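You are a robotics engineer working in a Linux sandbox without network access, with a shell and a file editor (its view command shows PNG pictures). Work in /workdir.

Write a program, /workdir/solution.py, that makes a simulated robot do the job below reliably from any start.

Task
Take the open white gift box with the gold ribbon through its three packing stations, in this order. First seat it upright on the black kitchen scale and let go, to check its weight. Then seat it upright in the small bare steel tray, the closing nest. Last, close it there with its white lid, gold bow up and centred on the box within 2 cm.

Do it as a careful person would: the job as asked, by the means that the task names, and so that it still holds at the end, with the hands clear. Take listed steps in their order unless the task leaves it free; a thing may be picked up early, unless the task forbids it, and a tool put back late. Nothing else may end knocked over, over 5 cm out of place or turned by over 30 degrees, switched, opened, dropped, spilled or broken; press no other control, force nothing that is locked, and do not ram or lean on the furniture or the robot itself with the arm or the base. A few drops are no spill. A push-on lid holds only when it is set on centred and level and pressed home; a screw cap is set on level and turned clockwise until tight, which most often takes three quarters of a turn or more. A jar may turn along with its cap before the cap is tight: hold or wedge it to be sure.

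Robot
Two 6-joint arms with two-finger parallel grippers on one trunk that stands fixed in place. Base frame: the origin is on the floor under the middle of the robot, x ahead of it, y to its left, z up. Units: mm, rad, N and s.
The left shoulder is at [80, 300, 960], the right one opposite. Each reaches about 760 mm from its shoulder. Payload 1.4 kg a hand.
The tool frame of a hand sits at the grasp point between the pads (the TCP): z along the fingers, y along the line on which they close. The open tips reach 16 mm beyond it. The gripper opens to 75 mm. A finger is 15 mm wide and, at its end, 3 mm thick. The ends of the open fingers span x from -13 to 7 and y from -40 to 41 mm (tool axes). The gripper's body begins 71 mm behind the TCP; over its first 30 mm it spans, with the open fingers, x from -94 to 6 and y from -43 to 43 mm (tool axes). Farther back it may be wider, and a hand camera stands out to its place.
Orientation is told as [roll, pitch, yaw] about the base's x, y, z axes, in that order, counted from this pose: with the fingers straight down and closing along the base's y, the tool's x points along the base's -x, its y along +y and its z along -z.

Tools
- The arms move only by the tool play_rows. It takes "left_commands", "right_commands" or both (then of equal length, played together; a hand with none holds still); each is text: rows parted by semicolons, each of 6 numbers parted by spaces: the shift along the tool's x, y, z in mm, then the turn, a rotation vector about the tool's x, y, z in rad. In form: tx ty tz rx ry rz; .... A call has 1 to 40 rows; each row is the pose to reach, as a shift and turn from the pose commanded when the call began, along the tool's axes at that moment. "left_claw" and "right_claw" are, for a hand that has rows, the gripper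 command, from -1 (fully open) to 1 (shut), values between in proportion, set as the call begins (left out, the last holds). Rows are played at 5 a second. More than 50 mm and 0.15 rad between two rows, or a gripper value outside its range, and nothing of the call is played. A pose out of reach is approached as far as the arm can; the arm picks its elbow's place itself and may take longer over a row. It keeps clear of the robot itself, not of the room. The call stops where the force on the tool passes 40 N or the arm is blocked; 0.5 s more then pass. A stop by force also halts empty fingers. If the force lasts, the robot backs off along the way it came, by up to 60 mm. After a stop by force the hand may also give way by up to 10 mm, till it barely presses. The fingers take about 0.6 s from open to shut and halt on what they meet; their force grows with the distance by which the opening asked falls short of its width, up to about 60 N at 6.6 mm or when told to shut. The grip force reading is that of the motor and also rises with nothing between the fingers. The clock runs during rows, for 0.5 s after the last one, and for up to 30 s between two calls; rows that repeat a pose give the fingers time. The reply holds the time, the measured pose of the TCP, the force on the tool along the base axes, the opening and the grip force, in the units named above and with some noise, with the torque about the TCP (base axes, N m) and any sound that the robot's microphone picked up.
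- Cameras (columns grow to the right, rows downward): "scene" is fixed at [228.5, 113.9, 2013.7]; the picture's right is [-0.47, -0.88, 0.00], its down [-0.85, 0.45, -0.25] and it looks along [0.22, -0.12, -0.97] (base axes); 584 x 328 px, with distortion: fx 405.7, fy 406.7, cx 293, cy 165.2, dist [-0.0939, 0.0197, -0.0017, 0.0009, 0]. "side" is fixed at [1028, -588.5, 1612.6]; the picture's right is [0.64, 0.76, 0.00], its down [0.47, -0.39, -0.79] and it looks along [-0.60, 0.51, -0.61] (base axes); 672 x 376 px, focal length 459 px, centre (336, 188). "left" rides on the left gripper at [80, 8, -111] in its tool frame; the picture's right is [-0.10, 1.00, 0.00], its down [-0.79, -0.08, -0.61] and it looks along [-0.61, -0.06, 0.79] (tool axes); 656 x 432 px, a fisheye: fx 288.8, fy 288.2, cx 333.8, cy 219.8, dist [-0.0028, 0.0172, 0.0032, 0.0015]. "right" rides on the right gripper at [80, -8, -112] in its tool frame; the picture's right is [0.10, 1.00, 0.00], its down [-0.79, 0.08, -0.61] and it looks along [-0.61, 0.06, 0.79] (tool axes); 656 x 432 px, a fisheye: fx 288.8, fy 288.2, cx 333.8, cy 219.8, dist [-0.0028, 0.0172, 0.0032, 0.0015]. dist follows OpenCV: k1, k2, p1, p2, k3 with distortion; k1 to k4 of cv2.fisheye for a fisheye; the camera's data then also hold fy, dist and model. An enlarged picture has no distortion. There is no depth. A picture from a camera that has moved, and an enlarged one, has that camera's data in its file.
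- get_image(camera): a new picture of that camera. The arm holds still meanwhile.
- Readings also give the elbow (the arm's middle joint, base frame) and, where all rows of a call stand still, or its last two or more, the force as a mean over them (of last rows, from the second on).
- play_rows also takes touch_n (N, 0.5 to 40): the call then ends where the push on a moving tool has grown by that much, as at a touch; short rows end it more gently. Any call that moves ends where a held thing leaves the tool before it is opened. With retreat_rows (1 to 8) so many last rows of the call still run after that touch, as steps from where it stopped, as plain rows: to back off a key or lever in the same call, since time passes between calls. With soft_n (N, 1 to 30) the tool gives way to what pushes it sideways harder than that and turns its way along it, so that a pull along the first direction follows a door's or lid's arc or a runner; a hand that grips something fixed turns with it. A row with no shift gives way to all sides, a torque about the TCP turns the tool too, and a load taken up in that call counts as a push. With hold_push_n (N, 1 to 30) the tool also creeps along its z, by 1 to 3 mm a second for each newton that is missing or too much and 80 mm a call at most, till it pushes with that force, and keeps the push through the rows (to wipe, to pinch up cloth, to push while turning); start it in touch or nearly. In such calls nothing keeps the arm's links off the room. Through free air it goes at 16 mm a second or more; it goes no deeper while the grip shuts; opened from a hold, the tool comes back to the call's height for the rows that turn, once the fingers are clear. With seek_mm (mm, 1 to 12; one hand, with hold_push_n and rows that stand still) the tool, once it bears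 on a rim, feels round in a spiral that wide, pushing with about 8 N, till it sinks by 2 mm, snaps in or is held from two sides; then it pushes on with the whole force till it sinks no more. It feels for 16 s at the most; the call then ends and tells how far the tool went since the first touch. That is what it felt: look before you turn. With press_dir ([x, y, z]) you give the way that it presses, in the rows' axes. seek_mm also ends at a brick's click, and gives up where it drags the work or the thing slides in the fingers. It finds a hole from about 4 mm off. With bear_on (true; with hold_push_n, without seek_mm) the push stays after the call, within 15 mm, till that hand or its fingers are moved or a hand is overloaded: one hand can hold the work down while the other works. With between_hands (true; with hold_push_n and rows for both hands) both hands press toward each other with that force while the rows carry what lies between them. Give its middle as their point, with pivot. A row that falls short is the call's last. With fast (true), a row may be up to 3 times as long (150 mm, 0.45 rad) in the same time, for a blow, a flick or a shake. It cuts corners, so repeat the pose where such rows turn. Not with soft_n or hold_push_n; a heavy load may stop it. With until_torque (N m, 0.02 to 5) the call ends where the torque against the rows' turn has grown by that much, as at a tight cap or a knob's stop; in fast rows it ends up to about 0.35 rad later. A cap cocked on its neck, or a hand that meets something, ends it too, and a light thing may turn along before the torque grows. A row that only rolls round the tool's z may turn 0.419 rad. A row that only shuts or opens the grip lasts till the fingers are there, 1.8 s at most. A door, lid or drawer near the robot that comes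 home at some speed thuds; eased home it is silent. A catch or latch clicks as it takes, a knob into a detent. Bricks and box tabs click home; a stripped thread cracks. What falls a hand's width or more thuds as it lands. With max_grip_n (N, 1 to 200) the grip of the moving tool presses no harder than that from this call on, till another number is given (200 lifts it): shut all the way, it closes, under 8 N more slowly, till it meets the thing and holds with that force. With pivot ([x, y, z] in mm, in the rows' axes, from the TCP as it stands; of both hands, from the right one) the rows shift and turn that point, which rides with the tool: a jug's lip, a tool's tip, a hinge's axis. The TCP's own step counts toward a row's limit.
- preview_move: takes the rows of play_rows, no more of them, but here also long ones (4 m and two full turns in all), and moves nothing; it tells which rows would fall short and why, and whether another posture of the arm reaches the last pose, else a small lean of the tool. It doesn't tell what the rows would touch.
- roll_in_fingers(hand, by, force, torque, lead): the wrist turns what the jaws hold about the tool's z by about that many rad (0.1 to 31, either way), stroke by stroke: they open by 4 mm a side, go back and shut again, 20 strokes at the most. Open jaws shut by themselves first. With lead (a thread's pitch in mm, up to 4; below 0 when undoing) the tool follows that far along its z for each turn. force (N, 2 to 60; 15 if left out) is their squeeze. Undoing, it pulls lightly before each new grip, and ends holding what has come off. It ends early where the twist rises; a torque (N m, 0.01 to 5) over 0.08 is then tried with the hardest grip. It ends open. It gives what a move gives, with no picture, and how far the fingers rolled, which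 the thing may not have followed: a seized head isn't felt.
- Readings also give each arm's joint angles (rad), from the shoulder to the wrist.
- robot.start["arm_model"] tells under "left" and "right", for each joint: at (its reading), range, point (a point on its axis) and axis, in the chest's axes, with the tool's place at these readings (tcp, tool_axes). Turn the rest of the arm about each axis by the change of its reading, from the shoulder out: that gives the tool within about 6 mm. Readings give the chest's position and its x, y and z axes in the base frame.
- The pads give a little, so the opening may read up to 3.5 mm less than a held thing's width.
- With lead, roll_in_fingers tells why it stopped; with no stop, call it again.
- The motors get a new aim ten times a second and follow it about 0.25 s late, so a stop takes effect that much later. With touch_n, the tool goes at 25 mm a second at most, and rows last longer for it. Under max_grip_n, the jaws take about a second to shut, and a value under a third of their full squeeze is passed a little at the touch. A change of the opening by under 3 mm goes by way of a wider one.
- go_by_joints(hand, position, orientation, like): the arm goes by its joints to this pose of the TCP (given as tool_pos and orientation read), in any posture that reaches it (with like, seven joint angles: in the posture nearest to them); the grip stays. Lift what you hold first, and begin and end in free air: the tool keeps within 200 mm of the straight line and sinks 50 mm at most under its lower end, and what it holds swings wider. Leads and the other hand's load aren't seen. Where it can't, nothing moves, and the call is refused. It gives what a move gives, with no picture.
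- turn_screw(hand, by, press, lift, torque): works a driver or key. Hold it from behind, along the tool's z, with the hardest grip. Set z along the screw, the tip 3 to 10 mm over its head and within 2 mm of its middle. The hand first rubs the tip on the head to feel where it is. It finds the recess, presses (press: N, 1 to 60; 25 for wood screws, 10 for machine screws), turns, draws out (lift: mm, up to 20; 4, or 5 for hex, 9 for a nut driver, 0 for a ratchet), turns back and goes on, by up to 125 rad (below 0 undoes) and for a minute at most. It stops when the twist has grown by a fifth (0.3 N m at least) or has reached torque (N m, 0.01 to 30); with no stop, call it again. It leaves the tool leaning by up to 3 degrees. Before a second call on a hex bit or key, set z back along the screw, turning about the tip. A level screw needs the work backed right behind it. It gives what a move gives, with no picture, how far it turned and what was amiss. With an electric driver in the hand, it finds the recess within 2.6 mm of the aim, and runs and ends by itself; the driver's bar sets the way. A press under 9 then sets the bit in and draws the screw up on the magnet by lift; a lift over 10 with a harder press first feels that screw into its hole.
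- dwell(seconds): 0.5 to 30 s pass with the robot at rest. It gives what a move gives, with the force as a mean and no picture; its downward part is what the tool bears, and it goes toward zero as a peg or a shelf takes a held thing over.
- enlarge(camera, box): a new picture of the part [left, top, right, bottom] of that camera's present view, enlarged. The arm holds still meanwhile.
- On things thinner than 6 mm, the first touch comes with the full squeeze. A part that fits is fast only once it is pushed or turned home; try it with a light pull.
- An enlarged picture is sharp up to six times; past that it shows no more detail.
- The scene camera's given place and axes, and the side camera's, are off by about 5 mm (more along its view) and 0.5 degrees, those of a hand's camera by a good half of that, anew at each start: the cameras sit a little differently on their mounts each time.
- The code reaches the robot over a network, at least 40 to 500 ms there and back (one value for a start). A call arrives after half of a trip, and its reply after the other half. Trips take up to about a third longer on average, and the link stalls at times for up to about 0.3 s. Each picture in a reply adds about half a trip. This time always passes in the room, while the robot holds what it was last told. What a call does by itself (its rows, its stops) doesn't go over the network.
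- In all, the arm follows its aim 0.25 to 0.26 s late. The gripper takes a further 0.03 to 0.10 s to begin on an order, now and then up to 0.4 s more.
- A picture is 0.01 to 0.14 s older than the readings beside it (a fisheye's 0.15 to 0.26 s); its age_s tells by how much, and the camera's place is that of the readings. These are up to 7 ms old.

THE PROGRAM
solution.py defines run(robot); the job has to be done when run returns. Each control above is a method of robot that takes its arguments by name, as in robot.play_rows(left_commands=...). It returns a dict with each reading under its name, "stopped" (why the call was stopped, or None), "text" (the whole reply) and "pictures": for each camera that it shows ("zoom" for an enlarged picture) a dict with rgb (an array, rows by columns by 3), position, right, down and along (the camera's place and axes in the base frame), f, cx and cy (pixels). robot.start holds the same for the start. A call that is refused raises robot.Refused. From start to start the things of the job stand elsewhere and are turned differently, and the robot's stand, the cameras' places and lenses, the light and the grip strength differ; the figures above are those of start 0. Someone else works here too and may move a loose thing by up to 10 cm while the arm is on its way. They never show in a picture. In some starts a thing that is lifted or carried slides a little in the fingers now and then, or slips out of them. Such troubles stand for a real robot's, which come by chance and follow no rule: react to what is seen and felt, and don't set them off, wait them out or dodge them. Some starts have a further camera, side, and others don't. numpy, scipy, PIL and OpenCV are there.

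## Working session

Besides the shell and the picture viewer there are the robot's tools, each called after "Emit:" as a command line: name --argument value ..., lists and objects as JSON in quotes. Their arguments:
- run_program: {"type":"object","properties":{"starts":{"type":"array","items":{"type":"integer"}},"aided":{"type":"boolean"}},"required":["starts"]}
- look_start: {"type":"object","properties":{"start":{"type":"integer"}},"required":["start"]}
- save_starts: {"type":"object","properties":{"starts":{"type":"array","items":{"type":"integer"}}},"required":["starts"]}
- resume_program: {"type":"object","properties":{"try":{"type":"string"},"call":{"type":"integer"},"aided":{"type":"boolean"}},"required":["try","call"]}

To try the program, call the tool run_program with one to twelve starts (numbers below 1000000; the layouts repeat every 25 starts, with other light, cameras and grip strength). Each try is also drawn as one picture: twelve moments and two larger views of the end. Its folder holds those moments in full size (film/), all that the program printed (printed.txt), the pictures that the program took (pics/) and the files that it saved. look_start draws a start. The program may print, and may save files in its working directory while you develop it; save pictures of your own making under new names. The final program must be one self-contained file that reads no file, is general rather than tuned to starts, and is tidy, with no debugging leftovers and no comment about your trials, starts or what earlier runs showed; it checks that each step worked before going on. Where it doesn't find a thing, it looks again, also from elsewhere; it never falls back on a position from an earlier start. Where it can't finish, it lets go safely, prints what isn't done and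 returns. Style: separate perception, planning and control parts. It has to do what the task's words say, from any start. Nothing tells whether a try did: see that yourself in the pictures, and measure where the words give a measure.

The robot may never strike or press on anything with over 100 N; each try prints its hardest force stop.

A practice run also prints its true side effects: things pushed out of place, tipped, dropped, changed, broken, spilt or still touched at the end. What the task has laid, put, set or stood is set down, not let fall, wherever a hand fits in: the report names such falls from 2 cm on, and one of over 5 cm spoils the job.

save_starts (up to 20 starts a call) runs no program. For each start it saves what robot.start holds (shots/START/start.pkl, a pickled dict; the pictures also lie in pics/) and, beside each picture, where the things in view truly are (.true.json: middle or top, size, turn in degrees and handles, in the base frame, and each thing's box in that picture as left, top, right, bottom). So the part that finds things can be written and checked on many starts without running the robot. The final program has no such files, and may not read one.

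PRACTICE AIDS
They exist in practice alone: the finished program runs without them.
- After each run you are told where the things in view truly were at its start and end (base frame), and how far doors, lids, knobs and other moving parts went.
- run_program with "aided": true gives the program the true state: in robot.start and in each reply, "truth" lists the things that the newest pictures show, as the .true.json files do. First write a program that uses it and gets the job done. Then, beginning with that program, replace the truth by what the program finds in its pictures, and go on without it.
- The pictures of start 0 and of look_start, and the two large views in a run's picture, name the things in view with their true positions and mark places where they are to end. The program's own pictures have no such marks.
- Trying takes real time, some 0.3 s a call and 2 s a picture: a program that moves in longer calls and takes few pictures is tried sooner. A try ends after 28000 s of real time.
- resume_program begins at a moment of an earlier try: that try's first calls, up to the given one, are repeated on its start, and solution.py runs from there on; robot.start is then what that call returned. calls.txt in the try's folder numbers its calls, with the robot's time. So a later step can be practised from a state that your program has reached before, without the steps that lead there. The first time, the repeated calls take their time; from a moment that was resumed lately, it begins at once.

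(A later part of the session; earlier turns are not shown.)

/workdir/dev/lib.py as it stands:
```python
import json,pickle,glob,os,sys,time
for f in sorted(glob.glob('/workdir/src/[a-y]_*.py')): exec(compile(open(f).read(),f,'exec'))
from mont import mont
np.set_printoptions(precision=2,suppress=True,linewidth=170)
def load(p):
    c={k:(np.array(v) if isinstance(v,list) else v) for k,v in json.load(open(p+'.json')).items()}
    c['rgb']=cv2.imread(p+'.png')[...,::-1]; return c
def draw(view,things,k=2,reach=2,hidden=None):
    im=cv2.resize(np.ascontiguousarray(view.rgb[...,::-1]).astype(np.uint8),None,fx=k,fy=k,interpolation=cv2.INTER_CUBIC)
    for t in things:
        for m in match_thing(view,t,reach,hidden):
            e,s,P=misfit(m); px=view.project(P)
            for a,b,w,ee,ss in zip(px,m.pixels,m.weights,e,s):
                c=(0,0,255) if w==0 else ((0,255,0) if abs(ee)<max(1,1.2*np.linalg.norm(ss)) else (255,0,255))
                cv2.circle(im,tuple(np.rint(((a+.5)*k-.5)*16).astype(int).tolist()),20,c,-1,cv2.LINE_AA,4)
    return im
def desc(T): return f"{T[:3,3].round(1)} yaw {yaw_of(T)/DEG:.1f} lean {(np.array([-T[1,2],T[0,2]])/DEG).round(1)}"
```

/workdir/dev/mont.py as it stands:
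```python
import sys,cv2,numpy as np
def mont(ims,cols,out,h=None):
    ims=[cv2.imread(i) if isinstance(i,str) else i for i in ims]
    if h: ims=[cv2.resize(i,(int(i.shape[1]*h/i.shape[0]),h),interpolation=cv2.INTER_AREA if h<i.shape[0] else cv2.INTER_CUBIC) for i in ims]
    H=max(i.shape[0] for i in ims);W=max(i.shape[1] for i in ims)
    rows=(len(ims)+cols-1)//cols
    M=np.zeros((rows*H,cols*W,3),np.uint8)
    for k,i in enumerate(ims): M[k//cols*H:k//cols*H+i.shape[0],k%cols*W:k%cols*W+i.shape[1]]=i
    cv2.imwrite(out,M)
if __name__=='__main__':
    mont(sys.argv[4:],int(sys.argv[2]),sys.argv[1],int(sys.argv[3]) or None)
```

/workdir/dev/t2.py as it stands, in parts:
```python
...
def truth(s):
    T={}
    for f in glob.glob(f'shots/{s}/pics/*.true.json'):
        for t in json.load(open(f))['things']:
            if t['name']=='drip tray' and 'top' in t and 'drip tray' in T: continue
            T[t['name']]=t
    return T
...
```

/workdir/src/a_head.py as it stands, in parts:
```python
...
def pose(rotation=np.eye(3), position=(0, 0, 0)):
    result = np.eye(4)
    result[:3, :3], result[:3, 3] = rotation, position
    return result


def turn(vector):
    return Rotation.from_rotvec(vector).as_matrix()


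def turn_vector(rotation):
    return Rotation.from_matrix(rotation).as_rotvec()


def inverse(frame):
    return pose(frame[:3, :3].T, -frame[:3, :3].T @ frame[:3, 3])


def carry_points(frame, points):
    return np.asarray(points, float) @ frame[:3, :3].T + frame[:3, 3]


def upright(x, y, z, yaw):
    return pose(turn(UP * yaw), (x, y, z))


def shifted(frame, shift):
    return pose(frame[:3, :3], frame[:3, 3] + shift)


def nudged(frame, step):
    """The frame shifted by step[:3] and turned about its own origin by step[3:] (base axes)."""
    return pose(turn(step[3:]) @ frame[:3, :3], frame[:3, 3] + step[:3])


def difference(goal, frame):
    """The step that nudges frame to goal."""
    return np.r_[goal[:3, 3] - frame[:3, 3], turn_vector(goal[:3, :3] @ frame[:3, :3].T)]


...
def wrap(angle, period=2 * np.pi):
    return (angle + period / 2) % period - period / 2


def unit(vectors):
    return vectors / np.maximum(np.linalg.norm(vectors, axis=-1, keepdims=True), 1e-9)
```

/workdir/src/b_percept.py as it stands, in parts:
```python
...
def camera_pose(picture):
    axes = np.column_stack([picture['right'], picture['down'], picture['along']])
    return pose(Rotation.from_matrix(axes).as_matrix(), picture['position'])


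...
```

```bash
cd /workdir; for d in $(ls -d runs/* | tail -2); do echo $d; cut -c1-200 $d/printed.txt; done
```

```text
runs/006_start2
go 4.8 [ 4.  8. -7. -5.  3.  3.] [-2.1, -1.9, 0.4] [-6.8, -1.8, -5.4]
dwell 6.4 [ 4.  8. -7. -5.  5.  3.] [-2.1, -1.8, 0.6] [-4.7, -2.4, -3.2]
dwell 7.9 [ 4.  8. -7. -5.  5.  3.] [-2.0, -1.7, 0.6] [-3.9, -1.5, -3.3]
dwell 9.5 [ 4.  8. -7. -5.  5.  3.] [-2.0, -1.6, 0.7] [-4.5, -1.0, -3.8]
dwell 11.1 [ 4.  8. -7. -5.  5.  3.] [-2.0, -1.6, 0.8] [-3.2, -1.6, -2.8]
step60 12.4 [  5.  12. -11.  14.   4.   6.] [0.2, -1.4, 3.2] [-5.2, -2.5, -5.2]
step0 13.2 [  5.  12. -11.  14.   4.   6.] [0.2, -1.4, 3.3] [-4.4, -2.5, -3.1]
step0 14.0 [  5.  12. -11.  14.   4.   6.] [0.2, -1.6, 3.5] [1.2, -0.2, 1.9]
step10 14.8 [  4.  19. -21.  17.   7.   4.] [-0.7, -1.3, 3.1] [-0.9, -0.1, -0.3]
step10 15.6 [  4.  16. -15.  14.   3.   7.] [-0.3, -1.5, 3.2] [-2.7, -1.9, -2.2]
step5 16.3 [ 4.  7. -4.  5.  4.  3.] [-0.2, -1.3, 2.7] [-5.4, -2.1, -3.8]
step5 17.1 [ 3. 12. -9. 10.  6.  4.] [-0.4, -1.0, 3.8] [0.1, -0.4, 2.6]
step5 17.9 [  7.  12. -11.   5.   7.   2.] [-0.9, -1.9, 2.3] [-6.6, -3.9, -7.1]
step5 18.7 [  6.  17. -14.  12.  11.   4.] [-1.1, -1.5, 3.7] [-4.6, -2.9, -3.6]
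step-60 20.1 [-5. -6. -3. -1. -8. -9.] [0.1, 1.4, -4.1] [4.9, 2.7, 3.8]
step0 20.8 [-5. -6. -3. -1. -8. -9.] [0.1, 1.3, -4.2] [3.6, 2.2, 2.7]
step0 21.6 [-5. -6. -5. -1. -8. -9.] [0.1, 1.3, -4.2] [4.3, 1.6, 1.9]
step-10 22.4 [ -6. -16.   7. -11. -11.  -9.] [0.7, 1.7, -6.3] [0.8, 1.1, -0.7]
step-10 23.2 [ -6. -16.   8. -13. -12.  -6.] [0.8, 1.6, -5.5] [5.3, 2.9, 3.3]
step-5 23.9 [-2. -8. -2. -4. -1. -8.] [0.7, 0.8, -5.2] [5.9, 2.0, 3.9]
step-5 24.7 [ -3. -15.   4.  -9.  -4.  -9.] [0.9, 1.5, -6.2] [-1.3, 0.6, -2.9]
step-5 25.5 [ -3. -10.   2.  -3.  -4.  -6.] [0.8, 0.9, -4.1] [4.5, 1.6, 2.5]
step-5 26.3 [ -5. -15.   7.  -8.  -7.  -9.] [1.1, 2.0, -5.1] [3.1, 1.0, 1.4]
dwell 28.9 [ -3. -15.   6.  -8.  -6.  -9.] [1.2, 1.4, -5.2] [3.5, 1.4, 1.9]
dwell 31.4 [ -3. -15.   6.  -8.  -6.  -9.] [1.2, 1.3, -5.2] [2.8, 2.2, 2.0]
dwell 34.0 [ -3. -13.   6.  -8.  -6.  -9.] [1.1, 1.1, -5.1] [3.6, 1.2, 1.6]
step4 34.8 [-1. -9.  0. -2. -2. -5.] [1.2, 0.5, -4.6] [6.5, 2.0, 3.7]
step4 35.5 [ 2. -5. -4.  2.  1. -1.] [0.9, -0.0, -4.1] [0.9, -1.2, -0.2]
step4 36.3 [ 4. -1. -8.  6.  5.  3.] [0.8, -0.8, -3.1] [1.8, 0.0, 0.5]
step4 37.1 [ 6.  1. -7.  1.  9.  7.] [-0.1, -2.1, -1.5] [-3.6, -1.4, -3.4]
step4 37.9 [  5.   5. -11.   3.   6.   4.] [-0.4, -1.8, -0.5] [-2.7, -1.9, -3.1]
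step4 38.7 [  5.  11. -11.   9.   8.   6.] [-0.3, -1.7, 1.5] [0.1, -0.6, 1.0]
step4 39.4 [  4.  10. -10.   8.   5.   3.] [-0.6, -1.4, 1.6] [-3.7, -1.8, -3.8]
step4 40.2 [  5.  14. -14.  12.   7.   6.] [-0.8, -1.7, 2.4] [-5.4, -2.9, -4.8]
step4 41.0 [ 5.  7.  1. -2.  6.  1.] [-0.8, -1.1, 3.0] [-0.3, -1.6, -0.5]
step4 41.8 [ 6. 10. -3.  2.  8.  3.] [-0.5, -2.0, 3.5] [-4.0, -1.9, -2.8]
step-4 42.5 [ 3.  6.  1. -2.  6.  1.] [-0.7, -0.8, 2.7] [-3.4, -1.6, -2.6]
step-4 43.3 [ 3.  2.  3. -1.  4. -3.] [0.5, -0.7, 2.0] [5.8, 0.6, 4.7]
step-4 44.1 [ 1. -2.  7. -5.  0. -7.] [0.5, 0.4, 0.8] [-5.0, -1.1, -4.5]
step-4 44.9 [-3. -6. 11. -9. -4. -9.] [0.4, 1.2, 0.2] [-2.0, 0.0, -1.8]
step-4 45.7 [-0. -5. -1. -2. -1. -6.] [0.5, 1.0, -2.8] [1.6, 1.5, 0.3]
step-4 46.4 [-3. -9.  3. -6. -4. -9.] [0.8, 1.5, -3.6] [1.7, 1.0, 0.2]
step-4 47.2 [ -3. -10.   1.  -1.  -2.  -6.] [1.3, 1.4, -4.2] [6.0, 1.6, 4.1]
step-4 48.0 [ -4. -10.   3.  -5.  -3.  -8.] [0.7, 1.5, -4.6] [0.9, 1.0, 0.1]
step-4 49.0 [ -2. -12.   7.  -8.  -2.  -3.] [1.6, 1.0, -4.6] [8.3, 3.3, 6.3]
step-4 49.8 [ -5. -16.  11. -12.  -4.  -7.] [1.2, 1.8, -4.8] [4.2, 1.6, 1.3]
above 55.3 [ 1. 12.  4. -6. -1. -1.] [0.2, -0.6, 6.7] [-0.2, -0.4, 2.5]
down 941.0 None 56.1 [-1. 13.  3. -5. -1. -1.] [0.1, 0.1, 5.6] [0.2, -0.3, 1.3]
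down 937.0 None 56.9 [-1. 13.  0. -5. -1. -1.] [-0.3, 0.3, 5.4] [0.4, -1.0, 1.6]
down 933.0 None 57.6 [-1. 13.  4. -7. -1. -1.] [-0.1, 0.2, 6.1] [0.4, 0.1, 1.8]
down 929.0 None 58.4 [-1. 14.  5. -7. -1. -1.] [0.1, 0.1, 6.8] [-0.1, 0.6, 1.2]
down 925.0 None 59.2 [-1. 12.  3. -7. -1. -1.] [0.1, -0.1, 5.9] [-0.1, -0.5, 2.7]
down 921.0 None 60.0 [ -1.  14.   7. -10.  -1.  -1.] [0.7, -0.4, 7.7] [-0.2, -0.5, 4.1]
down 917.0 None 60.8 [ -2.  19.  16. -21.  -1.  -1.] [1.2, 0.3, 11.3] [-0.9, 0.2, 6.6]
down 913.0 None 61.5 [  1.  27.  21. -31.  -1.  -1.] [0.5, -0.5, 15.3] [2.2, -1.1, 7.9]
down 909.0 None 62.3 [ -1.  35.  21. -34.  -1.  -1.] [0.7, -0.1, 18.9] [-1.2, 0.0, 9.9]
down 905.0 None 63.1 [ -1.  43.  24. -40.  -1.  -1.] [0.9, -0.1, 22.5] [-3.5, 1.9, 11.3]
down 901.0 None 63.9 [ -1.  52.  26. -45.  -1.  -1.] [0.8, -0.2, 26.2] [-5.2, 1.5, 13.0]
down 897.0 None 64.7 [ -1.  61.  27. -51.  -1.  -1.] [1.0, 0.0, 30.0] [-5.0, 2.6, 13.6]
up 66.0 [ -1. -12. -12.   7.  -1.  -1.] [-1.0, 0.6, -8.0] [0.0, -0.7, -1.4]
touch stopped in row 11 (right hand): the force on the tool changed by as much as was asked; the commanded pose now lies on the row's line, as far along as the tool got [ 480. -520.  929.] 68.9 [  1. 
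up 70.1 [ -2. -20.   2.  -2.  -1.  -0.] [0.3, 0.2, -8.8] [1.5, -1.1, -1.8]
runs/006_start5
go 5.0 [ 4.  9. -8. -1. -1.  2.] [-1.7, -2.7, 0.2] [-6.6, -1.5, -7.4]
dwell 6.7 [ 2.  9. -3. -1. -1.  2.] [-1.4, -1.5, 2.6] [-3.8, -1.1, -3.3]
dwell 8.4 [ 2.  9. -1. -1. -1.  2.] [-1.3, -1.5, 2.6] [-3.9, -1.2, -2.4]
dwell 10.0 [ 2.  9. -1. -1. -1.  2.] [-1.3, -1.5, 2.6] [-3.6, -1.3, -2.9]
dwell 11.7 [ 2.  7. -1. -1. -1.  2.] [-1.3, -1.4, 2.7] [-4.6, -2.0, -1.6]
step60 13.2 [ 3.  6. -2.  3.  5.  7.] [-0.6, -0.8, 1.9] [-5.5, -2.8, -3.8]
step0 14.0 [ 3.  6. -2.  3.  5.  7.] [-0.6, -0.7, 2.0] [-3.8, -2.1, -3.8]
step0 14.9 [ 3.  6. -2.  3.  5.  7.] [-0.6, -0.7, 2.0] [-4.9, -1.6, -3.1]
step10 15.8 [  6.  16. -12.  11.  11.   5.] [-0.5, -1.8, 3.9] [-4.6, -2.9, -2.9]
step10 16.6 [ 4.  8. -6.  7.  6.  1.] [-0.2, -0.9, 2.0] [-5.7, -2.3, -4.3]
step5 17.5 [  5.  13. -11.  12.   9.   6.] [-0.3, -1.3, 2.7] [-3.1, -2.2, -3.0]
step5 18.3 [ 2.  8. -6.  5.  2.  6.] [-0.4, -1.3, 1.9] [-7.5, -2.8, -7.6]
step5 19.2 [  3.  13. -11.  10.   5.   9.] [-0.6, -1.7, 3.3] [-2.7, -1.8, -1.9]
step5 20.0 [  6.  14. -14.  12.   8.   4.] [-1.0, -2.2, 2.9] [-2.4, -1.6, -1.7]
step-60 21.5 [ -5. -16.  13. -13.  -3.  -6.] [0.8, 1.8, -4.8] [6.2, 2.3, 4.4]
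step0 22.4 [ -5. -18.  13. -13.  -3.  -6.] [0.9, 1.7, -4.9] [4.4, 1.7, 3.5]
step0 23.2 [ -5. -16.  13. -13.  -3.  -6.] [0.8, 1.7, -4.9] [4.6, 2.2, 4.0]
step-10 24.1 [ -4. -17.  12. -15.  -4.  -3.] [0.6, 1.7, -5.7] [7.9, 2.7, 4.1]
step-10 24.9 [ -4. -13.   5.  -7.  -2.  -5.] [0.4, 2.1, -5.7] [-1.8, 1.0, -3.1]
step-5 25.8 [ -5. -15.   8. -11.  -5.  -8.] [0.6, 1.7, -5.1] [5.8, 1.4, 4.3]
step-5 26.6 [ -5. -13.   8.  -9.  -2.  -4.] [0.7, 2.3, -4.6] [9.9, 2.8, 5.9]
step-5 27.5 [ -5. -16.  11. -12.  -5.  -7.] [0.6, 1.8, -5.2] [0.7, 1.1, 0.1]
step-5 28.3 [ -5. -16.  11. -12.  -3.  -5.] [0.7, 1.9, -4.9] [7.3, 1.5, 4.7]
dwell 31.0 [ -3. -16.  11. -12.  -1.  -4.] [0.7, 1.7, -5.1] [4.6, 1.5, 3.1]
dwell 33.6 [ -3. -16.   9. -12.  -1.  -4.] [0.6, 1.6, -5.1] [3.3, 1.3, 2.6]
dwell 36.3 [ -3. -16.   9. -12.  -1.  -4.] [0.6, 1.6, -5.1] [3.8, 2.1, 2.8]
step4 37.2 [ -1. -10.   5.  -8.   1.  -1.] [0.6, 0.6, -4.0] [7.4, 1.6, 5.2]
step4 38.0 [ 2. -6. -4.  2.  5.  3.] [1.0, 0.1, -4.2] [4.8, 1.2, 2.4]
step4 38.9 [ 4. -2. -6.  4.  7.  1.] [0.8, -0.8, -3.7] [-0.8, -1.4, -2.0]
step4 39.8 [  8.  -0. -10.   8.  11.   4.] [0.6, -2.0, -3.0] [-1.8, -1.4, -1.8]
step4 40.7 [ 5.  4. -5.  1.  7.  2.] [-0.4, -1.7, -0.7] [-7.7, -3.6, -6.7]
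step4 41.5 [ 5.  8. -9.  5.  9.  3.] [-0.7, -1.5, 0.3] [-4.8, -2.4, -3.5]
step4 42.5 [ 4.  9. -7.  1.  4.  3.] [-1.3, -1.9, 1.4] [0.4, 0.3, 2.7]
step4 43.3 [  5.  13. -11.   5.   6.   6.] [-1.4, -2.1, 2.3] [-1.3, -1.7, -0.9]
step4 44.2 [ 5.  8. -4.  0.  7.  1.] [-0.9, -1.8, 1.7] [-4.5, -2.5, -2.7]
step4 45.0 [4. 5. 1. 1. 7. 5.] [-0.1, -1.5, 2.8] [-4.7, -1.9, -4.6]
step-4 45.9 [ 2.  3.  5. -3.  3.  1.] [-0.3, -0.5, 2.0] [-2.8, 0.0, -1.6]
step-4 46.8 [ 1. -1.  9. -6. -1. -3.] [0.0, -0.0, 1.6] [1.1, 1.3, 1.5]
step-4 47.6 [ -3.  -5.  13. -10.  -3.  -7.] [-0.0, 0.7, 0.6] [-0.1, 0.5, 0.6]
step-4 48.6 [-5. -9.  8. -5. -2. -6.] [0.4, 2.2, -2.0] [-1.9, -1.1, -1.1]
step-4 49.4 [ -6. -10.   7.  -4.  -6.  -8.] [0.9, 2.4, -2.8] [7.4, 2.6, 6.0]
step-4 50.3 [ -6. -14.  11.  -8.  -8. -10.] [1.3, 2.5, -4.0] [3.5, 1.9, 1.4]
step-4 51.1 [ -5. -18.  15. -12.  -7.  -4.] [1.5, 2.0, -4.4] [4.0, 2.0, 1.9]
step-4 52.0 [ -7. -11.   3.  -4. -11.  -8.] [0.4, 1.8, -4.8] [3.9, 2.3, 3.8]
step-4 52.9 [ -6. -10.   2.  -2.  -8.  -5.] [0.6, 2.0, -4.4] [3.9, 2.4, 3.3]
step-4 53.7 [ -6. -14.   6.  -8.  -8.  -7.] [0.9, 2.2, -5.0] [5.6, 2.8, 4.1]
above 59.5 [-2. 15.  3. -4. -1.  1.] [0.2, 0.7, 6.8] [-0.1, 1.6, 2.2]
down 941.0 None 60.3 [-2. 10.  5. -9. -1.  1.] [0.4, 0.7, 5.8] [0.0, 0.7, 2.0]
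down 937.0 None 61.2 [-2. 11.  4. -5. -1.  1.] [0.4, 0.5, 5.5] [0.8, 0.1, 1.9]
down 933.0 None 62.0 [-2. 11.  7. -9. -1.  1.] [0.8, 0.6, 6.0] [0.7, -0.1, 2.4]
down 929.0 None 62.9 [-1. 10.  6. -7. -1.  1.] [0.6, 0.0, 6.0] [0.2, 0.6, 2.3]
down 925.0 None 63.7 [-1. 12.  2. -5. -1.  1.] [0.0, 0.5, 5.3] [0.3, -0.3, 2.1]
down 921.0 None 64.6 [ -2.  15.  10. -13.  -1.   1.] [0.7, 0.5, 8.4] [-0.7, 0.3, 5.0]
down 917.0 None 65.4 [ -2.  20.  16. -25.  -1.   1.] [0.8, 0.4, 12.1] [-1.3, 0.3, 6.9]
down 913.0 None 66.3 [ -2.  28.  20. -31.  -1.   1.] [0.6, 0.7, 15.7] [-0.3, 0.2, 8.2]
down 909.0 None 67.2 [ -1.  36.  24. -41.  -0.   1.] [0.3, 0.3, 19.5] [-2.3, 1.9, 9.1]
down 905.0 None 68.0 [ -1.  43.  28. -47.  -0.   1.] [0.4, 0.4, 23.2] [-4.0, 3.0, 11.6]
down 901.0 None 68.9 [ -1.  53.  25. -46.  -0.   1.] [0.3, 0.3, 27.0] [-6.4, 2.3, 12.8]
down 897.0 None 69.7 [ -1.  62.  28. -54.  -0.   1.] [0.4, 0.4, 30.7] [-6.3, 3.0, 13.6]
up 71.2 [ -1.  -8. -11.   5.  -0.  -1.] [-1.7, 1.9, -8.0] [1.0, 0.5, -1.8]
touch stopped in row 11 (right hand): the force on the tool changed by as much as was asked; the commanded pose now lies on the row's line, as far along as the tool got [ 479. -518.  930.] 74.1 [ -2. 
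up 75.3 [  1. -20.  -2.   7.  -1.   0.] [0.9, -1.2, -8.9] [0.2, -0.5, -2.4]
```

```bash
cd /workdir; cat > src/d_solids.py <<'E'

# ================================================================ geometry: solids

# A cuboid between the corners low and high of its frame.
Solid = namedtuple('Solid', 'frame low high')
THING_SOLIDS = {
    'box': [((-BOX_HALF, -BOX_HALF, 0), (BOX_HALF, BOX_HALF, BOX_HEIGHT))],
    'lid': [((-LID_HALF, -LID_HALF, 0), (LID_HALF, LID_HALF, LID_SKIRT)),
            ((-47, -14, LID_SKIRT), (47, 14, BOW_TOP))],
    'tray': [((-TRAY_HALF[0], -TRAY_HALF[1], 0), (*TRAY_HALF, TRAY_FLOOR))],
    'scale': [((-SCALE_HALF[0], -SCALE_HALF[1], 0), (*SCALE_HALF, SCALE_TOP))],
}


def thing_solids(name, frame):
    return [Solid(frame, np.array(low), np.array(high)) for low, high in THING_SOLIDS[name]]


def finger_solids(tool, opening):
    solids = []
    for back, thickness, low_z, high_z in ((-15, 7, -12, 16), (-30, 15, -42, -12), (-65, 26, -71, -42)):
        for side in (-1, 1):
            near, far = sorted((side * opening / 2, side * (opening / 2 + thickness)))
            solids.append(Solid(tool, np.array([back, near, low_z]), np.array([7, far, high_z])))
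    return solids


def hand_solids(tool):
    """The gripper's body, its motor, and the hand camera with its stalk."""
    return [Solid(tool, np.array(low), np.array(high)) for low, high in (
        ((-94, -50, -101), (6, 50, -71)), ((-76, -33, -175), (-11, 33, -101)),
        ((62, -26, -142), (104, 26, -108)), ((-11, -14, -150), (62, 14, -120)))]


def link_solid(start, end, radius):
    along = unit(end - start)
    across = unit(np.cross(along, (0.1, 1.0, 0.0)))
    frame = pose(np.column_stack([along, across, np.cross(along, across)]), start)
    length = np.linalg.norm(end - start)
    return Solid(frame, np.full(3, -radius), np.array([length + radius, radius, radius]))


def clearance(solids, others):
    """Roughly the smallest gap between two sets of solids."""
    grid = np.stack(np.meshgrid(*[np.linspace(0, 1, 4)] * 3), axis=-1).reshape(-1, 3)
    points = np.vstack([carry_points(s.frame, s.low + grid * (s.high - s.low)) for s in solids])
    gap = np.inf
    for other in others:
        local = carry_points(inverse(other.frame), points)
        gap = min(gap, np.linalg.norm(local - np.clip(local, other.low, other.high), axis=1).min())
    return gap


def behind(solids, eye, points, margin):
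    """Which of the points the solids hide from eye."""
    hidden = np.zeros(len(points), bool)
    for solid in solids:
        origin = carry_points(inverse(solid.frame), eye)
        rays = (points - eye) @ solid.frame[:3, :3] + 1e-9
        crossings = np.stack([(solid.low - margin - origin) / rays,
                              (solid.high + margin - origin) / rays])
        enter, leave = crossings.min(axis=0).max(axis=1), crossings.max(axis=0).min(axis=1)
        hidden |= (enter < leave) & (enter > 0) & (enter < 1)
    return hidden

E
cat > src/f_plan.py <<'E'

# ================================================================ planning

FINGERS_DOWN = np.diag([-1.0, 1.0, -1.0])
JOINTS = [0, 1, 3, 4, 5, 6]
STRETCHED_ELBOW = 0.4
BOX_GRIP_DEPTH = 20.0


def tool_pose(position, heading, tilt):
    """Fingers tilted forward from straight down, toward heading, closing level."""
    return pose(turn(UP * heading) @ turn((0, -tilt, 0)) @ FINGERS_DOWN, position)


def backed(tool, distance, rise=0.0):
    return shifted(tool, -tool[:3, 2] * distance + UP * rise)


def between(start, end, count):
    step = difference(end, start)
    return [nudged(start, step * share) for share in np.linspace(0, 1, count + 1)[1:]]


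class Chain:
    """The kinematics of one arm, for many poses at once."""

    def __init__(self, start, side):
        model = start['arm_model'][side]
        chest = pose(np.array(start['chest axes']).T, start['chest position'])
        self.zero = np.array(model['at'])[JOINTS]
        self.limits = np.array(model['range'])[JOINTS]
        self.limits[2, 0] = STRETCHED_ELBOW
        self.points = carry_points(chest, np.array(model['point'])[JOINTS])
        self.axes = unit(np.array(model['axis'])[JOINTS] @ chest[:3, :3].T)
        axes = Rotation.from_matrix(np.array(model['tool_axes']).T).as_matrix()
        self.tool = chest @ pose(axes, model['tcp'])

    def bearing(self, positions):
        away = np.asarray(positions) - self.points[0]
        return np.arctan2(away[..., 1], away[..., 0])

    def forward(self, angles):
        """Tool poses, and each joint's place and axis, for rows of joint angles."""
        frames, places, axes = np.tile(np.eye(4), (len(angles), 1, 1)), [], []
        for point, axis, change in zip(self.points, self.axes, (angles - self.zero).T):
            places.append(frames[:, :3, :3] @ point + frames[:, :3, 3])
            axes.append(frames[:, :3, :3] @ axis)
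            joint = np.tile(np.eye(4), (len(angles), 1, 1))
            joint[:, :3, :3] = turn(change[:, None] * axis)
            joint[:, :3, 3] = point - joint[:, :3, :3] @ point
            frames = frames @ joint
        return frames @ self.tool, np.stack(places, axis=1), np.stack(axes, axis=1)

    def solve(self, goals):
        """Joint angles for tool poses, and each one's margin to the limits (below 0: no reach)."""
        goals = np.asarray(goals)
        angles = np.tile([0, 0.3, 1.5, 0.8, np.pi / 2, 0], (len(goals), 1))
        angles[:, 0] = self.bearing(goals[:, :3, 3]) * self.axes[0, 2]
        for _ in range(25):
            tools, places, axes = self.forward(angles)
            twist = turn_vector(goals[:, :3, :3] @ tools[:, :3, :3].transpose(0, 2, 1))
            error = np.c_[goals[:, :3, 3] - tools[:, :3, 3], 200 * twist]
            slopes = np.dstack([np.cross(axes, tools[:, None, :3, 3] - places), 200 * axes])
            steps = np.linalg.solve(slopes @ slopes.transpose(0, 2, 1) + 50 * np.eye(6),
                                    slopes @ error[..., None])[..., 0]
            angles += steps * 0.4 / np.maximum(np.abs(steps).max(axis=1, keepdims=True), 0.4)
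            angles = np.clip(angles, self.limits[:, 0] - 0.15, self.limits[:, 1] + 0.15)
        margins = np.minimum(angles - self.limits[:, 0], self.limits[:, 1] - angles).min(axis=1)
        miss = np.linalg.norm(error, axis=1)
        return angles, np.where(miss < 1, margins, -0.2 - miss / 200)

    def margins(self, routes):
        """The tightest margin along each of several equally long lists of tool poses."""
        return self.solve(np.concatenate(routes))[1].reshape(len(routes), -1).min(axis=1)

    def link_solids(self, angles):
        places = self.forward(np.array([angles]))[1][0]
        return [link_solid(places[a], places[b], radius)
                for a, b, radius in ((1, 2, 40), (2, 3, 38), (3, 4, 38), (4, 5, 34))]

    def rest_pose(self):
        """Drawn in and turned outward, clear of the bench and of the view from above."""
        heading = np.sign(self.points[0, 1]) * 35 * DEG
        position = self.points[0] + 210 * turn(UP * heading)[:, 0]
        return tool_pose((*position[:2], BENCH_Z + 180), heading, 25 * DEG)


# A way to move a thing: the side that does it, the tool's pose in the thing's frame, the goal.
Plan = namedtuple('Plan', 'side grasp goal margin')


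def box_grasps():
    """Pinches on the middle of a wall, the fingers leaning along that wall."""
    for out in SIDES:
        spot = out * (BOX_HALF - BOX_WALL / 2) + UP * (BOX_HEIGHT - BOX_GRIP_DEPTH)
        for heading in np.arctan2(out[1], out[0]) + np.array([-90, 90]) * DEG:
            for tilt in np.arange(35, 61, 5) * DEG:
                yield tool_pose(spot, heading, tilt)


def bow_grasps(skews=(0,), tilts=range(35, 61, 5)):
    """Pinches across the bow's knot, with the fingertips just clear of the lid."""
    for heading in (BOW_TURN, BOW_TURN + np.pi):
        for skew in np.array(skews) * DEG:
            for tilt in np.array(tilts) * DEG:
                tips_below = 16 * np.cos(tilt) + 7 * np.sin(tilt)
                spot = UP * (LID_SKIRT + 3 + tips_below) - turn(UP * (heading + skew))[:, 0] * 5
                yield tool_pose(spot, heading + skew, tilt)


def quarter_turns(frame):
    return [frame @ upright(0, 0, 0, k * 90 * DEG) for k in range(4)]


def plan_transfer(chains, start, goals, grasps, lift_z, obstacles):
    """The plan that best reaches a thing at start and takes it to one of the goals, or None."""
    options = []
    for side, chain in chains.items():
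        def faces_away(tool):
            heading = np.arctan2(tool[1, 2], tool[0, 2])
            return abs(wrap(heading - chain.bearing(tool[:3, 3]))) < 85 * DEG

        pairs = [(grasp, goal) for grasp in grasps for goal in goals
                 if faces_away(start @ grasp) and faces_away(goal @ grasp)]
        if not pairs:
            continue
        routes = [[tool for end in (start, goal) for tool in (
            end @ grasp, backed(end @ grasp, 70), shifted(end @ grasp, UP * (lift_z - end[2, 3])))]
            for grasp, goal in pairs]
        for (grasp, goal), route, margin in zip(pairs, routes, chain.margins(routes)):
            swing = np.linalg.norm(difference(goal, start)[3:])
            merit = min(margin, 0.35) - 0.5 * abs(np.arccos(-grasp[2, 2]) - 43 * DEG) - 0.03 * swing
            if margin > 0.03:
                options.append((merit, Plan(side, grasp, goal, margin), route))
    for _, plan, route in sorted(options, key=lambda option: -option[0]):
        if clearance([s for tool in route for s in hand_solids(tool)], obstacles) > 12:
            return plan
    return None


def plan_lookout(chain, mount, spot, busy, obstacles, scene_eye):
    """A tool pose whose camera sees the spot from the side, out of the busy arm's way."""
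    ring = np.array([spot + 95 * turn(UP * a)[:, 0] + UP * z
                     for a in np.arange(12) * 30 * DEG for z in (-50, 50)])
    options = []
    for bearing in np.arange(-180, 180, 12) * DEG:
        for distance in (300, 340, 390):
            eye = spot - turn(UP * bearing)[:, 0] * distance
            eye[2] = BENCH_Z + 205
            for glance in (-20 * DEG, 0, 20 * DEG):
                tool = tool_pose((0, 0, 0), bearing + glance, 48 * DEG)
                tool[:3, 3] = eye - tool[:3, :3] @ mount[:3, 3]
                if tool[0, 3] < spot[0] + 20 and eye[0] > 200:
                    options.append((tool, eye, distance / 500 + abs(glance) / 4))
    best, best_cost = None, np.inf
    for (tool, eye, cost), angles, margin in zip(options, *chain.solve([o[0] for o in options])):
        cost += max(0.3 - margin, 0)
        if margin < 0.1 or cost > best_cost:
            continue
        solids = hand_solids(tool) + finger_solids(tool, 75) + chain.link_solids(angles)
        cost += behind(busy, eye, ring, 5).mean() + 2 * behind(solids, scene_eye, ring, 10).mean()
        if cost < best_cost and clearance(solids, obstacles) > 40:
            gap = clearance(solids, busy)
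            cost += max(110 - gap, 0) / 200
            if gap > 55 and cost < best_cost:
                best, best_cost = tool, cost
    return best

E
cat > src/g_control.py <<'E'

# ================================================================ control

OPEN, SHUT = -1.0, 1.0
MOST_ROWS = 40


class Trouble(Exception):
    """A step did not work out."""


class Arm:
    """One arm. Its readings are corrected by what the cameras last showed of its true pose."""

    def __init__(self, robot, side):
        self.robot, self.side = robot, side
        self.chain = Chain(robot.start, side)
        self.read(robot.start)
        self.command = self.reading
        self.mount = inverse(self.reading) @ camera_pose(robot.start['pictures'][side])
        self.shift, self.twist, self.sighted = np.zeros(3), np.eye(3), False
        self.claw = OPEN

    def read(self, reply):
        angles = Rotation.from_euler('xyz', reply[f'{self.side}_orientation'])
        self.reading = pose(angles.as_matrix() @ FINGERS_DOWN, reply[f'{self.side}_tool_pos'])
        self.angles = np.array(reply[f'{self.side}_joint angles'])[JOINTS]
        self.opening = reply[f'{self.side}_width']

    def corrected(self, reading):
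        return pose(reading[:3, :3] @ self.twist, reading[:3, 3] + self.shift)

    def as_read(self, tool):
        return pose(tool[:3, :3] @ self.twist.T, tool[:3, 3] - self.shift)

    @property
    def tool(self):
        return self.corrected(self.reading)

    def learn(self, tool):
        """Take tool as the true pose that goes with the present reading."""
        self.shift = tool[:3, 3] - self.reading[:3, 3]
        self.twist, self.sighted = self.reading[:3, :3].T @ tool[:3, :3], True

    def solids(self):
        return hand_solids(self.tool) + finger_solids(self.tool, self.opening) \
            + [s._replace(frame=shifted(s.frame, self.shift))
               for s in self.chain.link_solids(self.angles)]

    def play(self, commands, **options):
        """Command the poses one row each. Tells whether all of them were played."""
        for first in range(0, len(commands), MOST_ROWS):
            batch = commands[first:first + MOST_ROWS]
            steps = [inverse(self.command) @ command for command in batch]
            rows = ';'.join(' '.join(f'{v:.4f}' for v in (*step[:3, 3], *turn_vector(step[:3, :3])))
                            for step in steps)
            reply = self.robot.play_rows(**{f'{self.side}_commands': rows,
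                                            f'{self.side}_claw': self.claw}, **options)
            self.read(reply)
            self.command = self.reading if reply['stopped'] else batch[-1]
            if reply['stopped']:
                return False
        return True

    def glide(self, commands, speed):
        """Command straight lines through the poses, at speed (mm/s) with soft starts and stops."""
        rows, start = [], self.command
        for end in commands:
            step = difference(end, start)
            length = max(np.linalg.norm(step[:3]), 180 * np.linalg.norm(step[3:]))
            count = int(np.ceil(length * 5 / speed + 0.01))
            share = np.linspace(0, 1, count + 1)[1:]
            rows += [nudged(start, step * s) for s in share - 0.04 * np.sin(2 * np.pi * share)]
            start = end
        return self.play(rows, speed=speed) if False else self.play(rows)

    def move(self, *tools, speed=90):
        return self.glide([self.as_read(tool) for tool in tools], speed)

    def push(self, shift, speed=25):
        """Shift the command, keeping whatever lag the joints have."""
        return self.glide([shifted(self.command, shift)], speed)

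    def settle(self, tool, point=(0, 0, 0), across=1.0, height=2.0, angle=0.6 * DEG, tries=6):
        """Work against the joints' friction until a point of the tool frame is where tool puts it."""
        goal = self.as_read(tool)
        for _ in range(tries):
            miss = carry_points(goal, point) - carry_points(self.reading, point)
            step = difference(goal, self.reading)
            if np.hypot(*miss[:2]) < across and abs(miss[2]) < height \
                    and np.linalg.norm(step[3:]) < angle:
                return True
            command = nudged(self.command, step)
            if np.linalg.norm(difference(command, goal)[:3]) > 22 or not self.glide([command], 40):
                break
        return False

    def grip(self, claw, rows=5, **options):
        self.claw = claw
        return self.play([self.command] * rows, **options)

E
sed -i 's/        return self.play(rows, speed=speed) if False else self.play(rows)/        return self.play(rows)/' src/g_control.py
cat > dev/t4.py <<'E'
from lib import *
from t2 import truth
for s in [x for x in range(25) if x!=7]:
    d=pickle.load(open(f'shots/{s}/start.pkl','rb')); T=truth(s)
    ch={h:Chain(d,h) for h in ('left','right')}
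    mk=lambda t,dy=0: upright(*t.get('centre',t.get('top'))[:2],910,(t['yaw']+dy)*DEG)
    box=mk(T['gift box']); lid=mk(T['box lid']); tray=mk(T['drip tray']); pan=shifted(mk(T['kitchen scale pan'],90),UP*18)
    t0=time.time();out=[]
    f=lambda p,st: 'NONE' if p is None else f"{p.side} tilt {np.arccos(-p.grasp[2,2])/DEG:.0f} m{p.margin:.2f} hd {np.arctan2((st@p.grasp)[1,2],(st@p.grasp)[0,2])/DEG:.0f}>{np.arctan2((p.goal@p.grasp)[1,2],(p.goal@p.grasp)[0,2])/DEG:.0f}"
    for st,goal,g,lz,ob in ((box,pan,box_grasps,955,thing_solids('lid',lid)),(pan,shifted(tray,UP*2),box_grasps,955,thing_solids('lid',lid)),(lid,shifted(tray,UP*74),bow_grasps,1035,thing_solids('box',tray))):
        p=plan_transfer(ch,st,quarter_turns(goal),list(g()),lz,ob); o=f(p,st)
        if p:
            oth='left' if p.side=='right' else 'right'
            tools=[shifted(p.goal@p.grasp,UP*20)]; busy=[x for t,a in zip(tools,ch[p.side].solve(tools)[0]) for x in hand_solids(t)+finger_solids(t,75)+ch[p.side].link_solids(a)]
            R=Rotation.from_euler('xyz',d[oth+'_orientation']).as_matrix()@FINGERS_DOWN
            mount=inverse(pose(R,d[oth+'_tool_pos']))@camera_pose(d['pictures'][oth])
            spot=np.r_[goal[:2,3],975]
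            lk=plan_lookout(ch[oth],mount,spot,busy,ob+thing_solids('box',goal),d['pictures']['scene']['position'])
            if lk is None: o+=' noLK'
            else: e=(lk@mount)[:3,3]-spot; o+=f" lk {np.arctan2(e[1],e[0])/DEG:.0f}/{np.hypot(*e[:2]):.0f}"
        out.append(o)
    print(s,' | '.join(out),f'{time.time()-t0:.1f}s')
print(ch['left'].solve([ch['left'].rest_pose()]))
E
python3 dev/t4.py
```

```text
0 left tilt 45 m0.67 hd 44>0 lk -108/300 | left tilt 55 m0.46 hd 0>-86 lk -108/300 | right tilt 45 m0.51 hd 32>11 lk 108/340 0.3s
1 left tilt 45 m0.57 hd -27>-0 lk -108/390 | left tilt 45 m0.48 hd 0>-58 lk -108/340 | right tilt 45 m0.42 hd 1>39 lk 120/390 0.4s
2 left tilt 45 m0.78 hd 24>-0 lk -108/390 | left tilt 45 m0.79 hd 0>-10 lk -120/300 | right tilt 55 m0.05 hd -58>-3 lk 96/340 0.3s
3 left tilt 45 m0.40 hd -32>-0 lk -108/390 | left tilt 45 m0.71 hd 0>-5 lk -120/300 | right tilt 45 m0.48 hd 44>2 lk 108/340 0.4s
4 left tilt 45 m0.55 hd 25>-0 lk -108/390 | left tilt 45 m0.55 hd 0>-76 lk -108/300 | NONE 0.3s
5 left tilt 45 m0.63 hd -33>-0 lk -108/390 | left tilt 45 m0.74 hd 0>-4 lk -120/300 | right tilt 45 m0.55 hd -0>3 lk 108/340 0.3s
6 left tilt 45 m0.70 hd 16>0 lk -132/340 | left tilt 55 m0.54 hd 0>-7 lk -120/300 | NONE 0.3s
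8 left tilt 45 m0.46 hd 33>0 lk -132/300 | left tilt 50 m0.39 hd 0>-12 lk -132/300 | right tilt 45 m0.41 hd 26>-5 lk 108/340 0.4s
9 left tilt 50 m0.36 hd 55>-0 lk -132/340 | left tilt 50 m0.36 hd 0>-11 lk -132/300 | right tilt 60 m0.07 hd -59>-4 lk 120/390 0.4s
10 left tilt 45 m0.70 hd -6>0 lk -132/300 | left tilt 50 m0.50 hd 0>-11 lk -120/300 | NONE 0.3s
11 left tilt 45 m0.36 hd 67>-0 lk -132/340 | left tilt 60 m0.49 hd 0>3 lk -120/300 | NONE 0.3s
12 left tilt 45 m0.40 hd -30>-0 lk -108/390 | left tilt 50 m0.55 hd 0>1 lk -120/300 | right tilt 50 m0.34 hd 33>8 lk 120/340 0.4s
13 left tilt 45 m0.71 hd 41>0 lk -132/340 | left tilt 45 m0.59 hd 0>-57 lk -108/340 | right tilt 45 m0.35 hd 23>40 lk 144/340 0.4s
14 right tilt 60 m0.28 hd 46>-0 lk 120/340 | right tilt 55 m0.56 hd 0>-12 lk 120/390 | right tilt 55 m0.37 hd 23>-5 lk 120/390 0.3s
15 left tilt 45 m0.71 hd 41>-0 lk -108/390 | left tilt 55 m0.35 hd 0>0 lk -132/340 | NONE 0.3s
16 left tilt 45 m0.79 hd 15>0 lk -132/300 | left tilt 45 m0.51 hd 0>-26 lk -144/300 | right tilt 55 m0.38 hd 53>71 lk 108/300 0.3s
17 left tilt 45 m0.70 hd 38>-0 lk -132/300 | left tilt 55 m0.33 hd 0>1 lk -132/340 | right tilt 60 m0.18 hd 45>8 lk 108/340 0.4s
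18 left tilt 45 m0.84 hd 35>0 lk -108/300 | left tilt 45 m0.79 hd 0>-10 lk -132/300 | right tilt 45 m0.48 hd -3>-3 lk 108/340 0.3s
19 left tilt 45 m0.71 hd 22>-0 lk -108/390 | left tilt 45 m0.45 hd 0>9 lk -120/340 | right tilt 45 m0.40 hd -47>16 lk 108/340 0.4s
20 left tilt 45 m0.78 hd -5>-0 lk -108/390 | left tilt 45 m0.78 hd 0>-63 lk -108/340 | right tilt 45 m0.56 hd -26>34 lk 120/340 0.4s
21 left tilt 50 m0.36 hd -16>0 lk -108/390 | left tilt 50 m0.35 hd 0>-11 lk -120/300 | right tilt 55 m0.36 hd 56>-4 lk 108/340 0.4s
22 left tilt 45 m0.70 hd -3>-0 lk -132/340 | left tilt 55 m0.55 hd 0>-75 lk -108/300 | right tilt 55 m0.39 hd -73>22 lk 120/340 0.4s
23 left tilt 45 m0.71 hd 14>-0 lk -108/390 | left tilt 50 m0.46 hd 0>-85 lk -108/300 | right tilt 45 m0.33 hd 33>12 lk 108/340 0.4s
24 left tilt 45 m0.62 hd 23>-0 lk -108/390 | left tilt 45 m0.33 hd 0>20 lk -120/340 | right tilt 45 m0.55 hd 29>27 lk 120/340 0.3s
(array([[-0.61, -0.36,  1.68,  1.39,  1.57,  0.  ]]), array([0.15]))
```

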